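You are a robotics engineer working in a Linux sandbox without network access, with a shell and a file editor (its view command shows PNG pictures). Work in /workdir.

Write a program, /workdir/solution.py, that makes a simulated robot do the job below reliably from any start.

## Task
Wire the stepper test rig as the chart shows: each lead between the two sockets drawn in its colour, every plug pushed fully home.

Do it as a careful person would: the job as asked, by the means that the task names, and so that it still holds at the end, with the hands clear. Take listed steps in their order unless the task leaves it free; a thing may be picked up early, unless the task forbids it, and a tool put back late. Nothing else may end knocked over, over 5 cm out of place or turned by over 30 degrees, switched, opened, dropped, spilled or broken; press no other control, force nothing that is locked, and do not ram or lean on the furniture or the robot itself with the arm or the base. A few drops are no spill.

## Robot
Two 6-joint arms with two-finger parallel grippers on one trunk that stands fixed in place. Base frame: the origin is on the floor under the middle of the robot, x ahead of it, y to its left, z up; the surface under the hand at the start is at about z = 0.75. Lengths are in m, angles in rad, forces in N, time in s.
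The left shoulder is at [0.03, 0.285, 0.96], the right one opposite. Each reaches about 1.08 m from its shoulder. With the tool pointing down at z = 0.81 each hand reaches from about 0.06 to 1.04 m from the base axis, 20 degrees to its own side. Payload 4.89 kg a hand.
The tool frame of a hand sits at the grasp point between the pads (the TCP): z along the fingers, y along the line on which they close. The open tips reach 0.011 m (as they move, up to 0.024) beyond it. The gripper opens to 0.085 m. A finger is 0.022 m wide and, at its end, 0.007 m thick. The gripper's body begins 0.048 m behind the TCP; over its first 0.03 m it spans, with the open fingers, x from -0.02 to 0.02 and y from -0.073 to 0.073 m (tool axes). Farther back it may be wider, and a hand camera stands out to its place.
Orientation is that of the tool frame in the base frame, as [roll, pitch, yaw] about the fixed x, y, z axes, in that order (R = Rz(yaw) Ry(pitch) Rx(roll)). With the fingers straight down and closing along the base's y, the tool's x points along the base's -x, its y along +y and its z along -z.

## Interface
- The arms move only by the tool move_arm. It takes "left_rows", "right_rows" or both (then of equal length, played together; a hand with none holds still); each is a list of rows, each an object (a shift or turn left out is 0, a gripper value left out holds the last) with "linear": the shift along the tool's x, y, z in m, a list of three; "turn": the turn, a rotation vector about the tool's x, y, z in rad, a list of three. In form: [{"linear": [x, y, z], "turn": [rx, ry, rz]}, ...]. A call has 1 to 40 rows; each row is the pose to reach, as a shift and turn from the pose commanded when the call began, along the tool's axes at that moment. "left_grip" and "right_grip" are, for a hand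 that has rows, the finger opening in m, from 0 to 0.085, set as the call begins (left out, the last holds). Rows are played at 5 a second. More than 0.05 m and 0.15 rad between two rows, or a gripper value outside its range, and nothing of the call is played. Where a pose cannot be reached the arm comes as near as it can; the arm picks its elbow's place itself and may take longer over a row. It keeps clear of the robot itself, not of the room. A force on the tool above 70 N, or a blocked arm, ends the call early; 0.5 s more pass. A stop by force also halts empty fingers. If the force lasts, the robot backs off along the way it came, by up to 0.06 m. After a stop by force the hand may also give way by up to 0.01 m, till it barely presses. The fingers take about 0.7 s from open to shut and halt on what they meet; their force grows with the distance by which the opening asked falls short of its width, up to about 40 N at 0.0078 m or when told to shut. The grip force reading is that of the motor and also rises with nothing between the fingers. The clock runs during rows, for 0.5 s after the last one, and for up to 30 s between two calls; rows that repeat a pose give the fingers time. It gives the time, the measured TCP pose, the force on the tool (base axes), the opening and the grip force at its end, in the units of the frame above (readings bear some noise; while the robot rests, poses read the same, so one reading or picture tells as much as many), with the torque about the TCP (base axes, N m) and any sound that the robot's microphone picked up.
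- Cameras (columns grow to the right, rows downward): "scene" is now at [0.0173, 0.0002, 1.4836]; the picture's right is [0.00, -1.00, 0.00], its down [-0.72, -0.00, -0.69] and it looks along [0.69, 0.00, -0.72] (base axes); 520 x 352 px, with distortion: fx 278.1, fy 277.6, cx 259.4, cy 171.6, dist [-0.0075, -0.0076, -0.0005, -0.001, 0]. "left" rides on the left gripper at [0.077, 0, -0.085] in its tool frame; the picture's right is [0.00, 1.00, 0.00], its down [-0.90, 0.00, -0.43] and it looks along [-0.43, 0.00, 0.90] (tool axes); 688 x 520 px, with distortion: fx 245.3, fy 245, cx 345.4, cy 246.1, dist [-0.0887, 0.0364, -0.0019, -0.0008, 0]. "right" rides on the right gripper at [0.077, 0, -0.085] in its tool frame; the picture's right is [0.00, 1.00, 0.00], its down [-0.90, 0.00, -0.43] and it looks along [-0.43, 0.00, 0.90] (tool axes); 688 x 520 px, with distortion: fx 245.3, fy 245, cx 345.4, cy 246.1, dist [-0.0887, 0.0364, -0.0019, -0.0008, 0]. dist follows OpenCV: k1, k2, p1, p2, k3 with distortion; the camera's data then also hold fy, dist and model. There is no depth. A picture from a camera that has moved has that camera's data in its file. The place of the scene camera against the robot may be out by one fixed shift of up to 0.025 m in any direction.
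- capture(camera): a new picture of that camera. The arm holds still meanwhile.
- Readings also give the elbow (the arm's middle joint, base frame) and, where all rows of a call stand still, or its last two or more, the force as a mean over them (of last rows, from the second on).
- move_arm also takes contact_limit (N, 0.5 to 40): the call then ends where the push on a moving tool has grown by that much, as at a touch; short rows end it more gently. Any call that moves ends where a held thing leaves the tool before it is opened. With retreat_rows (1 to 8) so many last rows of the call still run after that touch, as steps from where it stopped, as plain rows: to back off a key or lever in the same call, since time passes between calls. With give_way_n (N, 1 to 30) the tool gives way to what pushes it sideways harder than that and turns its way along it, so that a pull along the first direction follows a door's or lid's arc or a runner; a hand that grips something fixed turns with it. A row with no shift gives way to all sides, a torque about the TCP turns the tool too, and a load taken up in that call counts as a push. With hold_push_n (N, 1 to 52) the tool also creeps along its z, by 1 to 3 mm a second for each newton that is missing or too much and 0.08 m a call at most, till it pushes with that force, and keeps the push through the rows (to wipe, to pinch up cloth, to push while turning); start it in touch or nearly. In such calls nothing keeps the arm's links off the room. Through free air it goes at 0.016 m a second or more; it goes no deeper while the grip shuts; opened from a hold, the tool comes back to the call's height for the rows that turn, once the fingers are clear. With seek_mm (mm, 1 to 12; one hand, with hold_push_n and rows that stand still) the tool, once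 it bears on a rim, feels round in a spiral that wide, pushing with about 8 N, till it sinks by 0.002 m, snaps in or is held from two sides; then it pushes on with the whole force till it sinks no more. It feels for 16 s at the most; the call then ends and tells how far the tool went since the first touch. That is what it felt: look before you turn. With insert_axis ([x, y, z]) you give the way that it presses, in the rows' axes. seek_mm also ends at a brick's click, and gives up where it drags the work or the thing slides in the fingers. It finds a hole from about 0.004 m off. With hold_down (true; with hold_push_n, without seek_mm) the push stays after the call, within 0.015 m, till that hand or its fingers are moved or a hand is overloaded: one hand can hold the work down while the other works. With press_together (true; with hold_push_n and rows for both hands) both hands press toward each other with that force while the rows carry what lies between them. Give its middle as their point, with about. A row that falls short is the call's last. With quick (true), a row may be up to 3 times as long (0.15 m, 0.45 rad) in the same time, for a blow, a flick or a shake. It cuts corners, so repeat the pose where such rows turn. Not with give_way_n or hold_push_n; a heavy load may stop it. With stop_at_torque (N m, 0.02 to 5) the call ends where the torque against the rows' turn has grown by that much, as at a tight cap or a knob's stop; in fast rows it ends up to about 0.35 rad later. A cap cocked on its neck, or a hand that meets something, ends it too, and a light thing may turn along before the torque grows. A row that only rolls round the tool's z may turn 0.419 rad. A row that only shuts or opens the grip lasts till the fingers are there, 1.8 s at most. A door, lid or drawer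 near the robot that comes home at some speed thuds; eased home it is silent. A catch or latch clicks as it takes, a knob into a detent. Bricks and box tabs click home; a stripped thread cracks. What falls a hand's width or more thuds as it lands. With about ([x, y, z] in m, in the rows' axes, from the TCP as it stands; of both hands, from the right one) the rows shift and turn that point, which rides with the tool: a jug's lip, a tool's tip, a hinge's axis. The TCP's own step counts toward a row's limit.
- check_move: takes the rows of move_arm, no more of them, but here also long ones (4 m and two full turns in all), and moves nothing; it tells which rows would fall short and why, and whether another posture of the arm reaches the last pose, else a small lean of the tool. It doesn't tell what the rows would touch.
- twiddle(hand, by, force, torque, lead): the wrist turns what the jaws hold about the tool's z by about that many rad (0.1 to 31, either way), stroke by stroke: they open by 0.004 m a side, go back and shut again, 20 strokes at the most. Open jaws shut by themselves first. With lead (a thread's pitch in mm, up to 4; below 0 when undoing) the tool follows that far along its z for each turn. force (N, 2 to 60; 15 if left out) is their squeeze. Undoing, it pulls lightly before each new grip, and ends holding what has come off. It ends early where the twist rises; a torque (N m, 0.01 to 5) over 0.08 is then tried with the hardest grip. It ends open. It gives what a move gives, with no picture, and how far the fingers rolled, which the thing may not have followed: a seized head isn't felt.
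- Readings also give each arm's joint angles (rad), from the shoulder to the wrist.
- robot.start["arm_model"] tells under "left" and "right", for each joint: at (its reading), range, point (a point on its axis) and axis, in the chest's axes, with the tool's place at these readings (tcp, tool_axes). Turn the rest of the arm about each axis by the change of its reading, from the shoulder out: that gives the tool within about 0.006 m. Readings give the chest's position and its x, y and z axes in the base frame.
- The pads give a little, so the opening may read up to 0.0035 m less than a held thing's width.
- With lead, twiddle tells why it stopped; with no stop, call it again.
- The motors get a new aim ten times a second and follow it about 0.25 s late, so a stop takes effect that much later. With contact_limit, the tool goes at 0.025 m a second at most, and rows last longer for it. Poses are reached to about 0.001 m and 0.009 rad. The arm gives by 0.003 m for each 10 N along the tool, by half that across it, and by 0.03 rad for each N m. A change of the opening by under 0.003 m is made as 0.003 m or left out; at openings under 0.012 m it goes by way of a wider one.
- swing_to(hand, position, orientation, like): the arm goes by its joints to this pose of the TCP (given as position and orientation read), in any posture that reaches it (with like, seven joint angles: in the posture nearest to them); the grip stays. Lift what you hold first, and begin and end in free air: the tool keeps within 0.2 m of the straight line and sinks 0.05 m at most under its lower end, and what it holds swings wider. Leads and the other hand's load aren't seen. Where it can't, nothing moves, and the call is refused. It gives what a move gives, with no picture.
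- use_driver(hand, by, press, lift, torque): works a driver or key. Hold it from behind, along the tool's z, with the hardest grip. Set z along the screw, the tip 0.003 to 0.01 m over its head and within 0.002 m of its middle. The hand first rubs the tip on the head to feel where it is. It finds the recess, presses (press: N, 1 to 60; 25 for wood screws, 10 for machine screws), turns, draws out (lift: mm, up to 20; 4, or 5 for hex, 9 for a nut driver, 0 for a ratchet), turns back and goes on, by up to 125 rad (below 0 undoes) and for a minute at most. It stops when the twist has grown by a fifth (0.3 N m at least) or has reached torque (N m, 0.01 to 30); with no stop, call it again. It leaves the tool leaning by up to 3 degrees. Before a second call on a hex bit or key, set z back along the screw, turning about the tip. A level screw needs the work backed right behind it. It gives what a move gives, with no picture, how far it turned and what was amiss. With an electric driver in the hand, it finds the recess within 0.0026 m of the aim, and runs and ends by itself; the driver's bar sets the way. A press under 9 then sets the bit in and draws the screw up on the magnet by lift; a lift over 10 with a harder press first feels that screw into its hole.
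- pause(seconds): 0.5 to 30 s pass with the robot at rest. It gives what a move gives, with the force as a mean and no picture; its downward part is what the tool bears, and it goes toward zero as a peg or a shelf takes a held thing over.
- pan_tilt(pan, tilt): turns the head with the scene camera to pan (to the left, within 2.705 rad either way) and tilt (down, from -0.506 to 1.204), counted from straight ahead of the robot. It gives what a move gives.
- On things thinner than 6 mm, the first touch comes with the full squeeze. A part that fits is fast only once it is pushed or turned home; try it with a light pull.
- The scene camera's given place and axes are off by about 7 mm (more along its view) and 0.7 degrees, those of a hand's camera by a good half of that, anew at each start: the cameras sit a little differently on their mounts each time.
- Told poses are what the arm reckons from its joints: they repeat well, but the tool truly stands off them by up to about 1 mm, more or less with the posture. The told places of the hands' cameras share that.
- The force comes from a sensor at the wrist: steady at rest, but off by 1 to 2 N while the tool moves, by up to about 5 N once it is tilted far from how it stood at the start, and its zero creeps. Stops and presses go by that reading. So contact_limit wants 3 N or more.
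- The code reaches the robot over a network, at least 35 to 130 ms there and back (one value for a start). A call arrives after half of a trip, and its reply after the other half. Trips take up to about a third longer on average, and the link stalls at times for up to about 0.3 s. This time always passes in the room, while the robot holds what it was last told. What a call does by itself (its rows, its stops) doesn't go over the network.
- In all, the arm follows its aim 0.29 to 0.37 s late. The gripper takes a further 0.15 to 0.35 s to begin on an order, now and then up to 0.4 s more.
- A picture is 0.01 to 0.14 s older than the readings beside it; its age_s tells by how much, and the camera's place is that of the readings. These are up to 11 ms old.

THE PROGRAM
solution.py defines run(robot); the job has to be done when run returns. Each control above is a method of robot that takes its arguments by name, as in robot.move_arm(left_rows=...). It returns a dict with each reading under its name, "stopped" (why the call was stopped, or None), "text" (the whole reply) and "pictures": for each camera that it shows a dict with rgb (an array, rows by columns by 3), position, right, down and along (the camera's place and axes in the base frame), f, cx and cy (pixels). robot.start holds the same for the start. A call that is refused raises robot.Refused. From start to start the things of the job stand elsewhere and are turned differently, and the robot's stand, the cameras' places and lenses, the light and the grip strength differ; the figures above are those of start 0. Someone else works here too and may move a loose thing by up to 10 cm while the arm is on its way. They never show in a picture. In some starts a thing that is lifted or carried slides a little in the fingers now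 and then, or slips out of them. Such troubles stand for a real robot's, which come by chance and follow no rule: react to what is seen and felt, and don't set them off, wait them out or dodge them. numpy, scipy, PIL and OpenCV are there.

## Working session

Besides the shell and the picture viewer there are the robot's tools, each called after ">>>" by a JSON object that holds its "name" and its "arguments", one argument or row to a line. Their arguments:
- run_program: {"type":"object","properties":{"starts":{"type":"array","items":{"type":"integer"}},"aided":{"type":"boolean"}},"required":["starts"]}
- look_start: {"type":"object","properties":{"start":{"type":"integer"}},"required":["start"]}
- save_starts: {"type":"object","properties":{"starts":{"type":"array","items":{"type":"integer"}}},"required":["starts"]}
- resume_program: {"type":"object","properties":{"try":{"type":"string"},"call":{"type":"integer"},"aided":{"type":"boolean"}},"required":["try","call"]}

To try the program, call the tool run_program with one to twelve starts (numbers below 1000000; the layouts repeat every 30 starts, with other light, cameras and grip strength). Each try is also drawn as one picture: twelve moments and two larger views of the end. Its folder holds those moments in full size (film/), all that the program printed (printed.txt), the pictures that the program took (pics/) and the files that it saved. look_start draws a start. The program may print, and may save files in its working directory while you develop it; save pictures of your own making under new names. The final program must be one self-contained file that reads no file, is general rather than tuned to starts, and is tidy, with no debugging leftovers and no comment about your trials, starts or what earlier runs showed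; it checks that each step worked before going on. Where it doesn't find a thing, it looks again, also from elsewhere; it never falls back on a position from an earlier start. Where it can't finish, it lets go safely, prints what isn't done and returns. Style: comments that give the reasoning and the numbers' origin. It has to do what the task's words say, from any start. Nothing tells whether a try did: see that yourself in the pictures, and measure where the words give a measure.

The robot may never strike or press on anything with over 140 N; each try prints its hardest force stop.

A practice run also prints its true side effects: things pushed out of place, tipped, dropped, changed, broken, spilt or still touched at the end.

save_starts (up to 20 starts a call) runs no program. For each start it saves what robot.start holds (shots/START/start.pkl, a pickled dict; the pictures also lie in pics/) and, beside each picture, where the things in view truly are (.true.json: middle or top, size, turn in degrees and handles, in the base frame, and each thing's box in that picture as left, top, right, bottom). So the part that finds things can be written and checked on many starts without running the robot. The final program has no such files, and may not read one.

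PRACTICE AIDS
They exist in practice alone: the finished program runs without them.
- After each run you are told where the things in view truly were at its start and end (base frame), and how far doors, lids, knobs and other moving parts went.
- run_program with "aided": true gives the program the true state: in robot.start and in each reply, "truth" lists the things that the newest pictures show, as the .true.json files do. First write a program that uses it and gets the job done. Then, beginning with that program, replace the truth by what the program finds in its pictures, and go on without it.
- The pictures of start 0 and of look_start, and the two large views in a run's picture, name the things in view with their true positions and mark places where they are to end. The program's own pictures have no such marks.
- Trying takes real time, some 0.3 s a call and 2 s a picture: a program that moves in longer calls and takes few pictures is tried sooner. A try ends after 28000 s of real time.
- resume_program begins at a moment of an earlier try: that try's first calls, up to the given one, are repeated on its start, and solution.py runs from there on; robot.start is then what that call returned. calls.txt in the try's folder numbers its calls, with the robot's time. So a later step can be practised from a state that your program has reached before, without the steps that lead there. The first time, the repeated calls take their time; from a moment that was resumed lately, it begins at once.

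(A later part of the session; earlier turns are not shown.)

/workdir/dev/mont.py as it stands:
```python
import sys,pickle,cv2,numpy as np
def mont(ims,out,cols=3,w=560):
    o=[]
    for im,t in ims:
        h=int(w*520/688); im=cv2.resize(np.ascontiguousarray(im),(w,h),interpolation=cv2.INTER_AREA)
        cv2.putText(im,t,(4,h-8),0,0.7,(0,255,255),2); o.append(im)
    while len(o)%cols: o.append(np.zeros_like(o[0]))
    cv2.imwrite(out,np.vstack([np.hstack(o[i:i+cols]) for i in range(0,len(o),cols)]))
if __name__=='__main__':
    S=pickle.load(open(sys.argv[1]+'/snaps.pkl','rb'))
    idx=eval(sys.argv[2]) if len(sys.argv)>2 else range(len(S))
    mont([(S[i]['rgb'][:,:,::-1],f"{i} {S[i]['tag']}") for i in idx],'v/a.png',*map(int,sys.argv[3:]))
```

>>> {"name": "run_program", "arguments": {
  "starts": [24,20,13,8,17,2],
  "aided": true
}}

```text
start 24: the program ran to its end; ended at 30 s after 29 calls; force stops 0; side effects: none; picture: runs/007_start24/film.png
truly, at the start (base frame, m): test lead middle [0.577, 0.048, 0.759]; banana plug middle [0.699, 0.069, 0.762], turned -90.0 degrees; banana plug middle [0.699, 0.027, 0.762], turned -90.0 degrees; test lead middle [0.577, -0.12, 0.759]; banana plug middle [0.7, -0.099, 0.762], turned -90.0 degrees; banana plug middle [0.7, -0.141, 0.762], turned -90.0 degrees; test lead middle [0.577, -0.288, 0.759]; banana plug middle [0.7, -0.267, 0.762], turned -90.0 degrees; banana plug middle [0.7, -0.309, 0.762], turned -90.0 degrees; test lead middle [0.577, -0.372, 0.759]; banana plug middle [0.699, -0.351, 0.762], turned -90.0 degrees; banana plug middle [0.7, -0.393, 0.762], turned -90.0 degrees; test lead middle [0.577, 0.132, 0.759]; banana plug middle [0.699, 0.153, 0.762], turned -90.0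 degrees; banana plug middle [0.699, 0.111, 0.762], turned -90.0 degrees; test lead middle [0.577, -0.036, 0.759]
truly, at the end (base frame, m): test lead middle [0.577, 0.048, 0.759]; banana plug middle [0.699, 0.069, 0.762], turned -90.0 degrees; banana plug middle [0.699, 0.027, 0.762], turned -90.0 degrees; test lead middle [0.577, -0.12, 0.759]; banana plug middle [0.7, -0.099, 0.762], turned -90.0 degrees; banana plug middle [0.7, -0.141, 0.762], turned -90.0 degrees; test lead middle [0.577, -0.288, 0.759]; banana plug middle [0.7, -0.267, 0.762], turned -90.0 degrees; banana plug middle [0.7, -0.309, 0.762], turned -90.0 degrees; test lead middle [0.577, -0.372, 0.759]; banana plug middle [0.699, -0.351, 0.762], turned -90.0 degrees; banana plug middle [0.7, -0.393, 0.762], turned -90.0 degrees; test lead middle [0.577, 0.132, 0.759]; banana plug middle [0.699, 0.153, 0.762], turned -90.0 degrees; banana plug middle [0.699, 0.111, 0.762], turned -90.0 degrees; test lead middle [0.577, -0.036, 0.759]
8, 0.759], 'corners': [[0.501, 0.063, 0.758], [0.499, 0.032, 0.758], [0.668, 0.027, 0.762], [0.668, 0.069, 0.762]], 'top_z': 0.762}, {'name': 'banana plug', 'centre': [0.699, 0.069, 0.762], 'size': [0.012, 0.012, 0.047], 'yaw': -90.0, 'tilt': 90, 'foot_top_z': [0.756, 0.768]}, {'name': 'banana plug', 'centre': [0.699, 0.027, 0.762], 'size': [0.012, 0.012, 0.047], 'yaw': -90.0, 'tilt': 90, 'foot_top_z': [0.756, 0.768]}, {'name': 'test lead', 'centre': [0.577, -0.12, 0.759], 'corners': [[0.506, -0.104, 0.758], [0.504, -0.139, 0.758], [0.668, -0.141, 0.762], [0.668, -0.099, 0.762]], 'top_z': 0.762}, {'name': 'banana plug', 'centre': [0.7, -0.099, 0.762], 'size': [0.012, 0.012, 0.047], 'yaw': -90.0, 'tilt': 90, 'foot_top_z': [0.756, 0.768]}, {'name': 'banana plug', 'centre':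 [0.7, -0.141, 0.762], 'size': [0.012, 0.012, 0.047], 'yaw': -90.0, 'tilt': 90, 'foot_top_z': [0.756, 0.768]}, {'name': 'test lead', 'centre': [0.577, -0.288, 0.759], 'corners': [[0.503, -0.276, 0.758], [0.504, -0.306, 0.758], [0.668, -0.309, 0.762], [0.668, -0.267, 0.762]], 'top_z': 0.762}, {'name': 'banana plug', 'centre': [0.7, -0.267, 0.762], 'size': [0.012, 0.012, 0.047], 'yaw': -90.0, 'tilt': 90, 'foot_top_z': [0.756, 0.768]}, {'name': 'banana plug', 'centre': [0.7, -0.309, 0.762], 'size': [0.012, 0.012, 0.047], 'yaw': -90.0, 'tilt': 90, 'foot_top_z': [0.756, 0.768]}, {'name': 'test lead', 'centre': [0.577, -0.372, 0.759], 'corners': [[0.499, -0.356, 0.758], [0.503, -0.391, 0.758], [0.668, -0.393, 0.762], [0.668, -0.351, 0.762]], 'top_z': 0.762}, {'name': 'banana plug', 'centre': [0.699, -0.351, 0.762], 'size': [0.012, 0.012, 0.047], 'yaw': -90.0, 'tilt': 90, 'foot_top_z': [0.756, 0.768]}, {'name': 'banana plug', 'centre': [0.7, -0.393, 0.762], 'size': [0.012, 0.012, 0.047], 'yaw': -90.0, 'tilt': 90, 'foot_top_z': [0.756, 0.768]}, {'name': 'test lead', 'centre': [0.577, 0.132, 0.759], 'corners': [[0.501, 0.147, 0.758], [0.499, 0.116, 0.758], [0.668, 0.111, 0.762], [0.668, 0.153, 0.762]], 'top_z': 0.762}, {'name': 'banana plug', 'centre': [0.699, 0.153, 0.762], 'size': [0.012, 0.012, 0.047], 'yaw': -90.0, 'tilt': 90, 'foot_top_z': [0.756, 0.768]}, {'name': 'banana plug', 'centre': [0.699, 0.111, 0.762], 'size': [0.012, 0.012, 0.047], 'yaw': -90.0, 'tilt': 90, 'foot_top_z': [0.756, 0.768]}, {'name': 'test lead', 'centre': [0.577, -0.036, 0.759], 'corners': [[0.503, -0.024, 0.758], [0.504, -0.054, 0.758], [0.668, -0.057, 0.762], [0.668, -0.015, 0.762]], 'top_z': 0.762}], 'pictures': {}}

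start 20: the program ran to its end; ended at 30 s after 29 calls; force stops 0; side effects: none; picture: runs/007_start20/film.png
truly, at the start (base frame, m): test lead middle [0.356, -0.003, 0.759]; banana plug middle [0.478, 0.021, 0.762], turned -89.0 degrees; banana plug middle [0.479, -0.021, 0.762], turned -89.0 degrees; test lead middle [0.361, -0.171, 0.759]; banana plug middle [0.482, -0.146, 0.762], turned -89.0 degrees; banana plug middle [0.483, -0.188, 0.762], turned -89.0 degrees; test lead middle [0.365, -0.339, 0.759]; banana plug middle [0.486, -0.314, 0.762], turned -89.0 degrees; banana plug middle [0.488, -0.356, 0.762], turned -89.0 degrees; test lead middle [0.367, -0.422, 0.759]; banana plug middle [0.489, -0.398, 0.762], turned -89.0 degrees; banana plug middle [0.49, -0.44, 0.762], turned -89.0 degrees; test lead middle [0.354, 0.081, 0.759]; banana plug middle [0.476, 0.105, 0.762], turned -89.0 degrees; banana plug middle [0.477, 0.063, 0.762], turned -89.0 degrees; test lead middle [0.359, -0.087, 0.759]
truly, at the end (base frame, m): test lead middle [0.356, -0.003, 0.759]; banana plug middle [0.478, 0.021, 0.762], turned -89.0 degrees; banana plug middle [0.479, -0.021, 0.762], turned -89.0 degrees; test lead middle [0.361, -0.171, 0.759]; banana plug middle [0.482, -0.146, 0.762], turned -89.0 degrees; banana plug middle [0.483, -0.188, 0.762], turned -89.0 degrees; test lead middle [0.365, -0.339, 0.759]; banana plug middle [0.486, -0.314, 0.762], turned -89.0 degrees; banana plug middle [0.488, -0.356, 0.762], turned -89.0 degrees; test lead middle [0.367, -0.422, 0.759]; banana plug middle [0.489, -0.398, 0.762], turned -89.0 degrees; banana plug middle [0.49, -0.44, 0.762], turned -89.0 degrees; test lead middle [0.354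, 0.081, 0.759]; banana plug middle [0.476, 0.105, 0.762], turned -89.0 degrees; banana plug middle [0.477, 0.063, 0.762], turned -89.0 degrees; test lead middle [0.359, -0.087, 0.759]
'corners': [[0.276, 0.007, 0.758], [0.279, -0.021, 0.758], [0.448, -0.021, 0.762], [0.447, 0.021, 0.762]], 'top_z': 0.762}, {'name': 'banana plug', 'centre': [0.478, 0.021, 0.762], 'size': [0.012, 0.012, 0.047], 'yaw': -89.0, 'tilt': 90, 'foot_top_z': [0.756, 0.768]}, {'name': 'banana plug', 'centre': [0.479, -0.021, 0.762], 'size': [0.012, 0.012, 0.047], 'yaw': -89.0, 'tilt': 90, 'foot_top_z': [0.756, 0.768]}, {'name': 'test lead', 'centre': [0.361, -0.171, 0.759], 'corners': [[0.289, -0.157, 0.758], [0.287, -0.191, 0.758], [0.452, -0.189, 0.762], [0.451, -0.147, 0.762]], 'top_z': 0.762}, {'name': 'banana plug', 'centre': [0.482, -0.146, 0.762], 'size': [0.012, 0.012, 0.047], 'yaw': -89.0, 'tilt': 90, 'foot_top_z': [0.756, 0.768]}, {'name': 'banana plug', 'centre': [0.483, -0.188, 0.762], 'size': [0.012, 0.012, 0.047], 'yaw': -89.0, 'tilt': 90, 'foot_top_z': [0.756, 0.768]}, {'name': 'test lead', 'centre': [0.365, -0.339, 0.759], 'corners': [[0.291, -0.328, 0.758], [0.292, -0.358, 0.758], [0.456, -0.357, 0.762], [0.455, -0.315, 0.762]], 'top_z': 0.762}, {'name': 'banana plug', 'centre': [0.486, -0.314, 0.762], 'size': [0.012, 0.012, 0.047], 'yaw': -89.0, 'tilt': 90, 'foot_top_z': [0.756, 0.768]}, {'name': 'banana plug', 'centre': [0.488, -0.356, 0.762], 'size': [0.012, 0.012, 0.047], 'yaw': -89.0, 'tilt': 90, 'foot_top_z': [0.756, 0.768]}, {'name': 'test lead', 'centre': [0.367, -0.422, 0.759], 'corners': [[0.289, -0.409, 0.758], [0.293, -0.443, 0.758], [0.458, -0.441, 0.762], [0.457, -0.399, 0.762]], 'top_z': 0.762}, {'name': 'banana plug', 'centre': [0.489, -0.398, 0.762], 'size': [0.012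, 0.012, 0.047], 'yaw': -89.0, 'tilt': 90, 'foot_top_z': [0.756, 0.768]}, {'name': 'banana plug', 'centre': [0.49, -0.44, 0.762], 'size': [0.012, 0.012, 0.047], 'yaw': -89.0, 'tilt': 90, 'foot_top_z': [0.756, 0.768]}, {'name': 'test lead', 'centre': [0.354, 0.081, 0.759], 'corners': [[0.274, 0.091, 0.758], [0.276, 0.063, 0.758], [0.445, 0.063, 0.762], [0.444, 0.105, 0.762]], 'top_z': 0.762}, {'name': 'banana plug', 'centre': [0.476, 0.105, 0.762], 'size': [0.012, 0.012, 0.047], 'yaw': -89.0, 'tilt': 90, 'foot_top_z': [0.756, 0.768]}, {'name': 'banana plug', 'centre': [0.477, 0.063, 0.762], 'size': [0.012, 0.012, 0.047], 'yaw': -89.0, 'tilt': 90, 'foot_top_z': [0.756, 0.768]}, {'name': 'test lead', 'centre': [0.359, -0.087, 0.759], 'corners': [[0.284, -0.076, 0.758], [0.286, -0.106, 0.758], [0.45, -0.105, 0.762], [0.449, -0.063, 0.762]], 'top_z': 0.762}], 'pictures': {}}

start 13: the program ran to its end; ended at 31 s after 29 calls; force stops 0; side effects: none; picture: runs/007_start13/film.png
truly, at the start (base frame, m): test lead middle [0.377, -0.102, 0.759]; banana plug middle [0.5, -0.081, 0.762], turned -90.0 degrees; banana plug middle [0.5, -0.123, 0.762], turned -90.0 degrees; test lead middle [0.378, -0.27, 0.759]; banana plug middle [0.5, -0.249, 0.762], turned -90.0 degrees; banana plug middle [0.5, -0.291, 0.762], turned -90.0 degrees; test lead middle [0.378, -0.438, 0.759]; banana plug middle [0.5, -0.417, 0.762], turned -90.0 degrees; banana plug middle [0.5, -0.459, 0.762], turned -90.0 degrees; test lead middle [0.377, -0.522, 0.759]; banana plug middle [0.5, -0.501, 0.762], turned -90.0 degrees; banana plug middle [0.5, -0.543, 0.762], turned -90.0 degrees; test lead middle [0.377, -0.018, 0.759]; banana plug middle [0.499, 0.003,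 0.762], turned -90.0 degrees; banana plug middle [0.5, -0.039, 0.762], turned -90.0 degrees; test lead middle [0.378, -0.186, 0.759]
truly, at the end (base frame, m): test lead middle [0.377, -0.102, 0.759]; banana plug middle [0.5, -0.081, 0.762], turned -90.0 degrees; banana plug middle [0.5, -0.123, 0.762], turned -90.0 degrees; test lead middle [0.378, -0.27, 0.759]; banana plug middle [0.5, -0.249, 0.762], turned -90.0 degrees; banana plug middle [0.5, -0.291, 0.762], turned -90.0 degrees; test lead middle [0.378, -0.438, 0.759]; banana plug middle [0.5, -0.417, 0.762], turned -90.0 degrees; banana plug middle [0.5, -0.459, 0.762], turned -90.0 degrees; test lead middle [0.377, -0.522, 0.759]; banana plug middle [0.5, -0.501, 0.762], turned -90.0 degrees; banana plug middle [0.5, -0.543, 0.762], turned -90.0 degrees; test lead middle [0.377, -0.018, 0.759]; banana plug middle [0.499, 0.003, 0.762], turned -90.0 degrees; banana plug middle [0.5, -0.039, 0.762], turned -90.0 degrees; test lead middle [0.378, -0.186, 0.759]
, 0.759], 'corners': [[0.301, -0.087, 0.758], [0.299, -0.118, 0.758], [0.468, -0.123, 0.762], [0.468, -0.081, 0.762]], 'top_z': 0.762}, {'name': 'banana plug', 'centre': [0.5, -0.081, 0.762], 'size': [0.012, 0.012, 0.047], 'yaw': -90.0, 'tilt': 90, 'foot_top_z': [0.756, 0.768]}, {'name': 'banana plug', 'centre': [0.5, -0.123, 0.762], 'size': [0.012, 0.012, 0.047], 'yaw': -90.0, 'tilt': 90, 'foot_top_z': [0.756, 0.768]}, {'name': 'test lead', 'centre': [0.378, -0.27, 0.759], 'corners': [[0.306, -0.254, 0.758], [0.304, -0.289, 0.758], [0.468, -0.291, 0.762], [0.468, -0.249, 0.762]], 'top_z': 0.762}, {'name': 'banana plug', 'centre': [0.5, -0.249, 0.762], 'size': [0.012, 0.012, 0.047], 'yaw': -90.0, 'tilt': 90, 'foot_top_z': [0.756, 0.768]}, {'name':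 'banana plug', 'centre': [0.5, -0.291, 0.762], 'size': [0.012, 0.012, 0.047], 'yaw': -90.0, 'tilt': 90, 'foot_top_z': [0.756, 0.768]}, {'name': 'test lead', 'centre': [0.378, -0.438, 0.759], 'corners': [[0.304, -0.425, 0.758], [0.304, -0.456, 0.758], [0.468, -0.459, 0.762], [0.468, -0.417, 0.762]], 'top_z': 0.762}, {'name': 'banana plug', 'centre': [0.5, -0.417, 0.762], 'size': [0.012, 0.012, 0.047], 'yaw': -90.0, 'tilt': 90, 'foot_top_z': [0.756, 0.768]}, {'name': 'banana plug', 'centre': [0.5, -0.459, 0.762], 'size': [0.012, 0.012, 0.047], 'yaw': -90.0, 'tilt': 90, 'foot_top_z': [0.756, 0.768]}, {'name': 'test lead', 'centre': [0.377, -0.522, 0.759], 'corners': [[0.3, -0.506, 0.758], [0.303, -0.541, 0.758], [0.468, -0.543, 0.762], [0.468, -0.501, 0.762]], 'top_z': 0.762}, {'name': 'banana plug', 'centre': [0.5, -0.501, 0.762], 'size': [0.012, 0.012, 0.047], 'yaw': -90.0, 'tilt': 90, 'foot_top_z': [0.756, 0.768]}, {'name': 'banana plug', 'centre': [0.5, -0.543, 0.762], 'size': [0.012, 0.012, 0.047], 'yaw': -90.0, 'tilt': 90, 'foot_top_z': [0.756, 0.768]}, {'name': 'test lead', 'centre': [0.377, -0.018, 0.759], 'corners': [[0.301, -0.003, 0.758], [0.299, -0.034, 0.758], [0.468, -0.039, 0.762], [0.468, 0.003, 0.762]], 'top_z': 0.762}, {'name': 'banana plug', 'centre': [0.499, 0.003, 0.762], 'size': [0.012, 0.012, 0.047], 'yaw': -90.0, 'tilt': 90, 'foot_top_z': [0.756, 0.768]}, {'name': 'banana plug', 'centre': [0.5, -0.039, 0.762], 'size': [0.012, 0.012, 0.047], 'yaw': -90.0, 'tilt': 90, 'foot_top_z': [0.756, 0.768]}, {'name': 'test lead', 'centre': [0.378, -0.186, 0.759], 'corners': [[0.304, -0.173, 0.758], [0.304, -0.204, 0.758], [0.468, -0.207, 0.762], [0.468, -0.165, 0.762]], 'top_z': 0.762}], 'pictures': {}}

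start 8: the program ran to its end; ended at 31 s after 29 calls; force stops 0; side effects: none; picture: runs/007_start8/film.png
truly, at the start (base frame, m): test lead middle [0.477, -0.052, 0.759]; banana plug middle [0.6, -0.031, 0.762], turned -90.0 degrees; banana plug middle [0.6, -0.073, 0.762], turned -90.0 degrees; test lead middle [0.478, -0.22, 0.759]; banana plug middle [0.6, -0.199, 0.762], turned -90.0 degrees; banana plug middle [0.6, -0.241, 0.762], turned -90.0 degrees; test lead middle [0.478, -0.388, 0.759]; banana plug middle [0.6, -0.367, 0.762], turned -90.0 degrees; banana plug middle [0.6, -0.409, 0.762], turned -90.0 degrees; test lead middle [0.477, -0.472, 0.759]; banana plug middle [0.6, -0.451, 0.762], turned -90.0 degrees; banana plug middle [0.6, -0.493, 0.762], turned -90.0 degrees; test lead middle [0.477, 0.032, 0.759]; banana plug middle [0.599, 0.053, 0.762], turned -90.0 degrees; banana plug middle [0.599, 0.011, 0.762], turned -90.0 degrees; test lead middle [0.478, -0.136, 0.759]
truly, at the end (base frame, m): test lead middle [0.477, -0.052, 0.759]; banana plug middle [0.6, -0.031, 0.762], turned -90.0 degrees; banana plug middle [0.6, -0.073, 0.762], turned -90.0 degrees; test lead middle [0.478, -0.22, 0.759]; banana plug middle [0.6, -0.199, 0.762], turned -90.0 degrees; banana plug middle [0.6, -0.241, 0.762], turned -90.0 degrees; test lead middle [0.478, -0.388, 0.759]; banana plug middle [0.6, -0.367, 0.762], turned -90.0 degrees; banana plug middle [0.6, -0.409, 0.762], turned -90.0 degrees; test lead middle [0.477, -0.472, 0.759]; banana plug middle [0.6, -0.451, 0.762], turned -90.0 degrees; banana plug middle [0.6, -0.493, 0.762], turned -90.0 degrees; test lead middle [0.477, 0.032, 0.759]; banana plug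 middle [0.599, 0.053, 0.762], turned -90.0 degrees; banana plug middle [0.599, 0.011, 0.762], turned -90.0 degrees; test lead middle [0.478, -0.136, 0.759]
052, 0.759], 'corners': [[0.401, -0.037, 0.758], [0.399, -0.068, 0.758], [0.568, -0.073, 0.762], [0.568, -0.031, 0.762]], 'top_z': 0.762}, {'name': 'banana plug', 'centre': [0.6, -0.031, 0.762], 'size': [0.012, 0.012, 0.047], 'yaw': -90.0, 'tilt': 90, 'foot_top_z': [0.756, 0.768]}, {'name': 'banana plug', 'centre': [0.6, -0.073, 0.762], 'size': [0.012, 0.012, 0.047], 'yaw': -90.0, 'tilt': 90, 'foot_top_z': [0.756, 0.768]}, {'name': 'test lead', 'centre': [0.478, -0.22, 0.759], 'corners': [[0.406, -0.204, 0.758], [0.404, -0.238, 0.758], [0.568, -0.241, 0.762], [0.568, -0.199, 0.762]], 'top_z': 0.762}, {'name': 'banana plug', 'centre': [0.6, -0.199, 0.762], 'size': [0.012, 0.012, 0.047], 'yaw': -90.0, 'tilt': 90, 'foot_top_z': [0.756, 0.768]}, {'name': 'banana plug', 'centre': [0.6, -0.241, 0.762], 'size': [0.012, 0.012, 0.047], 'yaw': -90.0, 'tilt': 90, 'foot_top_z': [0.756, 0.768]}, {'name': 'test lead', 'centre': [0.478, -0.388, 0.759], 'corners': [[0.404, -0.375, 0.758], [0.404, -0.406, 0.758], [0.568, -0.409, 0.762], [0.568, -0.367, 0.762]], 'top_z': 0.762}, {'name': 'banana plug', 'centre': [0.6, -0.367, 0.762], 'size': [0.012, 0.012, 0.047], 'yaw': -90.0, 'tilt': 90, 'foot_top_z': [0.756, 0.768]}, {'name': 'banana plug', 'centre': [0.6, -0.409, 0.762], 'size': [0.012, 0.012, 0.047], 'yaw': -90.0, 'tilt': 90, 'foot_top_z': [0.756, 0.768]}, {'name': 'test lead', 'centre': [0.477, -0.472, 0.759], 'corners': [[0.4, -0.456, 0.758], [0.403, -0.491, 0.758], [0.568, -0.493, 0.762], [0.568, -0.451, 0.762]], 'top_z': 0.762}, {'name': 'banana plug', 'centre': [0.6, -0.451, 0.762], 'size': [0.012, 0.012, 0.047], 'yaw': -90.0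, 'tilt': 90, 'foot_top_z': [0.756, 0.768]}, {'name': 'banana plug', 'centre': [0.6, -0.493, 0.762], 'size': [0.012, 0.012, 0.047], 'yaw': -90.0, 'tilt': 90, 'foot_top_z': [0.756, 0.768]}, {'name': 'test lead', 'centre': [0.477, 0.032, 0.759], 'corners': [[0.401, 0.047, 0.758], [0.399, 0.016, 0.758], [0.568, 0.011, 0.762], [0.568, 0.053, 0.762]], 'top_z': 0.762}, {'name': 'banana plug', 'centre': [0.599, 0.053, 0.762], 'size': [0.012, 0.012, 0.047], 'yaw': -90.0, 'tilt': 90, 'foot_top_z': [0.756, 0.768]}, {'name': 'banana plug', 'centre': [0.599, 0.011, 0.762], 'size': [0.012, 0.012, 0.047], 'yaw': -90.0, 'tilt': 90, 'foot_top_z': [0.756, 0.768]}, {'name': 'test lead', 'centre': [0.478, -0.136, 0.759], 'corners': [[0.403, -0.123, 0.758], [0.404, -0.154, 0.758], [0.568, -0.157, 0.762], [0.568, -0.115, 0.762]], 'top_z': 0.762}], 'pictures': {}}

start 17: the program ran to its end; ended at 31 s after 29 calls; force stops 0; side effects: none; picture: runs/007_start17/film.png
truly, at the start (base frame, m): test lead middle [0.414, 0.099, 0.759]; banana plug middle [0.536, 0.123, 0.762], turned -89.0 degrees; banana plug middle [0.537, 0.081, 0.762], turned -89.0 degrees; test lead middle [0.419, -0.069, 0.759]; banana plug middle [0.54, -0.045, 0.762], turned -89.0 degrees; banana plug middle [0.541, -0.087, 0.762], turned -89.0 degrees; test lead middle [0.423, -0.237, 0.759]; banana plug middle [0.545, -0.213, 0.762], turned -89.0 degrees; banana plug middle [0.546, -0.255, 0.762], turned -88.0 degrees; test lead middle [0.425, -0.32, 0.759]; banana plug middle [0.547, -0.296, 0.762], turned -89.0 degrees; banana plug middle [0.548, -0.338, 0.762], turned -89.0 degrees; test lead middle [0.412, 0.183, 0.759]; banana plug middle [0.534, 0.207, 0.762], turned -89.0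 degrees; banana plug middle [0.535, 0.165, 0.762], turned -89.0 degrees; test lead middle [0.417, 0.015, 0.759]
truly, at the end (base frame, m): test lead middle [0.414, 0.099, 0.759]; banana plug middle [0.536, 0.123, 0.762], turned -89.0 degrees; banana plug middle [0.537, 0.081, 0.762], turned -89.0 degrees; test lead middle [0.419, -0.069, 0.759]; banana plug middle [0.54, -0.045, 0.762], turned -89.0 degrees; banana plug middle [0.541, -0.087, 0.762], turned -89.0 degrees; test lead middle [0.423, -0.237, 0.759]; banana plug middle [0.545, -0.213, 0.762], turned -89.0 degrees; banana plug middle [0.546, -0.255, 0.762], turned -88.0 degrees; test lead middle [0.425, -0.32, 0.759]; banana plug middle [0.547, -0.296, 0.762], turned -89.0 degrees; banana plug middle [0.548, -0.338, 0.762], turned -89.0 degrees; test lead middle [0.412, 0.183, 0.759]; banana plug middle [0.534, 0.207, 0.762], turned -89.0 degrees; banana plug middle [0.535, 0.165, 0.762], turned -89.0 degrees; test lead middle [0.417, 0.015, 0.759]
.759], 'corners': [[0.334, 0.109, 0.758], [0.336, 0.081, 0.758], [0.505, 0.081, 0.762], [0.504, 0.123, 0.762]], 'top_z': 0.762}, {'name': 'banana plug', 'centre': [0.536, 0.123, 0.762], 'size': [0.012, 0.012, 0.047], 'yaw': -89.0, 'tilt': 90, 'foot_top_z': [0.756, 0.768]}, {'name': 'banana plug', 'centre': [0.537, 0.081, 0.762], 'size': [0.012, 0.012, 0.047], 'yaw': -89.0, 'tilt': 90, 'foot_top_z': [0.756, 0.768]}, {'name': 'test lead', 'centre': [0.419, -0.069, 0.759], 'corners': [[0.347, -0.055, 0.758], [0.345, -0.089, 0.758], [0.51, -0.087, 0.762], [0.509, -0.045, 0.762]], 'top_z': 0.762}, {'name': 'banana plug', 'centre': [0.54, -0.045, 0.762], 'size': [0.012, 0.012, 0.047], 'yaw': -89.0, 'tilt': 90, 'foot_top_z': [0.756, 0.768]}, {'name': 'banana plug',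 'centre': [0.541, -0.087, 0.762], 'size': [0.012, 0.012, 0.047], 'yaw': -89.0, 'tilt': 90, 'foot_top_z': [0.756, 0.768]}, {'name': 'test lead', 'centre': [0.423, -0.237, 0.759], 'corners': [[0.349, -0.226, 0.758], [0.35, -0.257, 0.758], [0.514, -0.255, 0.762], [0.513, -0.213, 0.762]], 'top_z': 0.762}, {'name': 'banana plug', 'centre': [0.545, -0.213, 0.762], 'size': [0.012, 0.012, 0.047], 'yaw': -89.0, 'tilt': 90, 'foot_top_z': [0.756, 0.768]}, {'name': 'banana plug', 'centre': [0.546, -0.255, 0.762], 'size': [0.012, 0.012, 0.047], 'yaw': -88.0, 'tilt': 90, 'foot_top_z': [0.756, 0.768]}, {'name': 'test lead', 'centre': [0.425, -0.32, 0.759], 'corners': [[0.347, -0.307, 0.758], [0.352, -0.342, 0.758], [0.516, -0.339, 0.762], [0.515, -0.297, 0.762]], 'top_z': 0.762}, {'name': 'banana plug', 'centre': [0.547, -0.296, 0.762], 'size': [0.012, 0.012, 0.047], 'yaw': -89.0, 'tilt': 90, 'foot_top_z': [0.756, 0.768]}, {'name': 'banana plug', 'centre': [0.548, -0.338, 0.762], 'size': [0.012, 0.012, 0.047], 'yaw': -89.0, 'tilt': 90, 'foot_top_z': [0.756, 0.768]}, {'name': 'test lead', 'centre': [0.412, 0.183, 0.759], 'corners': [[0.332, 0.193, 0.758], [0.334, 0.165, 0.758], [0.503, 0.165, 0.762], [0.502, 0.207, 0.762]], 'top_z': 0.762}, {'name': 'banana plug', 'centre': [0.534, 0.207, 0.762], 'size': [0.012, 0.012, 0.047], 'yaw': -89.0, 'tilt': 90, 'foot_top_z': [0.756, 0.768]}, {'name': 'banana plug', 'centre': [0.535, 0.165, 0.762], 'size': [0.012, 0.012, 0.047], 'yaw': -89.0, 'tilt': 90, 'foot_top_z': [0.756, 0.768]}, {'name': 'test lead', 'centre': [0.417, 0.015, 0.759], 'corners': [[0.342, 0.026, 0.758], [0.344, -0.005, 0.758], [0.508, -0.003, 0.762], [0.507, 0.039, 0.762]], 'top_z': 0.762}], 'pictures': {}}

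start 2: the program ran to its end; ended at 31 s after 29 calls; force stops 0; side effects: none; picture: runs/007_start2/film.png
truly, at the start (base frame, m): test lead middle [0.527, -0.102, 0.759]; banana plug middle [0.65, -0.081, 0.762], turned -90.0 degrees; banana plug middle [0.65, -0.123, 0.762], turned -90.0 degrees; test lead middle [0.528, -0.27, 0.759]; banana plug middle [0.65, -0.249, 0.762], turned -90.0 degrees; banana plug middle [0.65, -0.291, 0.762], turned -90.0 degrees; test lead middle [0.528, -0.438, 0.759]; banana plug middle [0.65, -0.417, 0.762], turned -90.0 degrees; banana plug middle [0.65, -0.459, 0.762], turned -90.0 degrees; test lead middle [0.527, -0.522, 0.759]; banana plug middle [0.65, -0.501, 0.762], turned -90.0 degrees; banana plug middle [0.65, -0.543, 0.762], turned -90.0 degrees; test lead middle [0.527, -0.018, 0.759]; banana plug middle [0.649, 0.003, 0.762], turned -90.0 degrees; banana plug middle [0.65, -0.039, 0.762], turned -90.0 degrees; test lead middle [0.528, -0.186, 0.759]
truly, at the end (base frame, m): test lead middle [0.527, -0.102, 0.759]; banana plug middle [0.65, -0.081, 0.762], turned -90.0 degrees; banana plug middle [0.65, -0.123, 0.762], turned -90.0 degrees; test lead middle [0.528, -0.27, 0.759]; banana plug middle [0.65, -0.249, 0.762], turned -90.0 degrees; banana plug middle [0.65, -0.291, 0.762], turned -90.0 degrees; test lead middle [0.528, -0.438, 0.759]; banana plug middle [0.65, -0.417, 0.762], turned -90.0 degrees; banana plug middle [0.65, -0.459, 0.762], turned -90.0 degrees; test lead middle [0.527, -0.522, 0.759]; banana plug middle [0.65, -0.501, 0.762], turned -90.0 degrees; banana plug middle [0.65, -0.543, 0.762], turned -90.0 degrees; test lead middle [0.527, -0.018, 0.759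]; banana plug middle [0.649, 0.003, 0.762], turned -90.0 degrees; banana plug middle [0.65, -0.039, 0.762], turned -90.0 degrees; test lead middle [0.528, -0.186, 0.759]
'corners': [[0.451, -0.087, 0.758], [0.449, -0.118, 0.758], [0.618, -0.123, 0.762], [0.618, -0.081, 0.762]], 'top_z': 0.762}, {'name': 'banana plug', 'centre': [0.65, -0.081, 0.762], 'size': [0.012, 0.012, 0.047], 'yaw': -90.0, 'tilt': 90, 'foot_top_z': [0.756, 0.768]}, {'name': 'banana plug', 'centre': [0.65, -0.123, 0.762], 'size': [0.012, 0.012, 0.047], 'yaw': -90.0, 'tilt': 90, 'foot_top_z': [0.756, 0.768]}, {'name': 'test lead', 'centre': [0.528, -0.27, 0.759], 'corners': [[0.456, -0.254, 0.758], [0.454, -0.288, 0.758], [0.618, -0.291, 0.762], [0.618, -0.249, 0.762]], 'top_z': 0.762}, {'name': 'banana plug', 'centre': [0.65, -0.249, 0.762], 'size': [0.012, 0.012, 0.047], 'yaw': -90.0, 'tilt': 90, 'foot_top_z': [0.756, 0.768]}, {'name': 'banana plug', 'centre': [0.65, -0.291, 0.762], 'size': [0.012, 0.012, 0.047], 'yaw': -90.0, 'tilt': 90, 'foot_top_z': [0.756, 0.768]}, {'name': 'test lead', 'centre': [0.528, -0.438, 0.759], 'corners': [[0.454, -0.425, 0.758], [0.454, -0.456, 0.758], [0.618, -0.459, 0.762], [0.618, -0.417, 0.762]], 'top_z': 0.762}, {'name': 'banana plug', 'centre': [0.65, -0.417, 0.762], 'size': [0.012, 0.012, 0.047], 'yaw': -90.0, 'tilt': 90, 'foot_top_z': [0.756, 0.768]}, {'name': 'banana plug', 'centre': [0.65, -0.459, 0.762], 'size': [0.012, 0.012, 0.047], 'yaw': -90.0, 'tilt': 90, 'foot_top_z': [0.756, 0.768]}, {'name': 'test lead', 'centre': [0.527, -0.522, 0.759], 'corners': [[0.45, -0.506, 0.758], [0.453, -0.541, 0.758], [0.618, -0.543, 0.762], [0.618, -0.501, 0.762]], 'top_z': 0.762}, {'name': 'banana plug', 'centre': [0.65, -0.501, 0.762], 'size': [0.012, 0.012, 0.047], 'yaw':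 -90.0, 'tilt': 90, 'foot_top_z': [0.756, 0.768]}, {'name': 'banana plug', 'centre': [0.65, -0.543, 0.762], 'size': [0.012, 0.012, 0.047], 'yaw': -90.0, 'tilt': 90, 'foot_top_z': [0.756, 0.768]}, {'name': 'test lead', 'centre': [0.527, -0.018, 0.759], 'corners': [[0.451, -0.003, 0.758], [0.449, -0.034, 0.758], [0.618, -0.039, 0.762], [0.618, 0.003, 0.762]], 'top_z': 0.762}, {'name': 'banana plug', 'centre': [0.649, 0.003, 0.762], 'size': [0.012, 0.012, 0.047], 'yaw': -90.0, 'tilt': 90, 'foot_top_z': [0.756, 0.768]}, {'name': 'banana plug', 'centre': [0.65, -0.039, 0.762], 'size': [0.012, 0.012, 0.047], 'yaw': -90.0, 'tilt': 90, 'foot_top_z': [0.756, 0.768]}, {'name': 'test lead', 'centre': [0.528, -0.186, 0.759], 'corners': [[0.454, -0.173, 0.758], [0.454, -0.204, 0.758], [0.618, -0.207, 0.762], [0.618, -0.165, 0.762]], 'top_z': 0.762}], 'pictures': {}}
```

```bash
cd /workdir; for s in 24 20 17 2; do grep -o "'text': '[^']*'" runs/007_start$s/printed.txt | cut -c1-260; done; head -14 runs/007_start24/printed.txt | cut -c1-100; python3 dev/mont.py runs/007_start24 "[0,1,2,3,4,5,6,7,11]" 3 520
```

```text
'text': 'every row is in reach'
'text': 'every row is in reach'
'text': 'every row is in reach'
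'text': 'every row is in reach'
'text': 'every row is in reach'
'text': 'every row is in reach'
'text': 'every row is in reach'
'text': 'every row is in reach'
[ 0.5876605  -0.11541444]
chart 5.0 [ 0.0001 -0.0003 -0.0007] [ 0.8486 -0.1157  1.1499]
over 7.2 [-0.0001  0.0002 -0.0002] [ 0.6376 -0.1152  0.9898]
c1 9.4 [-0.0007 -0.0004 -0.0004] [ 0.7706 -0.2973  0.9295]
c2 12.2 [ 0.0002 -0.0007 -0.    ] [ 0.7715 -0.2346  0.9299]
c3 14.3 [-0.0003  0.     -0.0003] [ 0.7202 -0.1154  0.9127]
c4 16.5 [ 0.     -0.0002 -0.    ] [0.7713 0.0229 0.9299]
c5 18.5 [ 0.0001 -0.0007  0.0001] [ 0.7602 -0.1161  0.9117]
mat 20.6 [0.     0.0002 0.0001] [0.6577 0.0848 0.8701]
mat 22.6 [ 0.     -0.0003 -0.0001] [ 0.6577 -0.1157  0.8699]
mat 24.6 [-0.0005 -0.0004 -0.0001] [ 0.6572 -0.3158  0.8699]
hover 26.0 [-0.0002 -0.0003  0.0001] [ 0.6625 -0.3157  0.8251]
hover 28.0 [-0.0004 -0.0004  0.0001] [ 0.6623 -0.0858  0.8251]
hover 29.8 [ 0.     -0.0002  0.0001] [0.6627 0.0844 0.8251]
```

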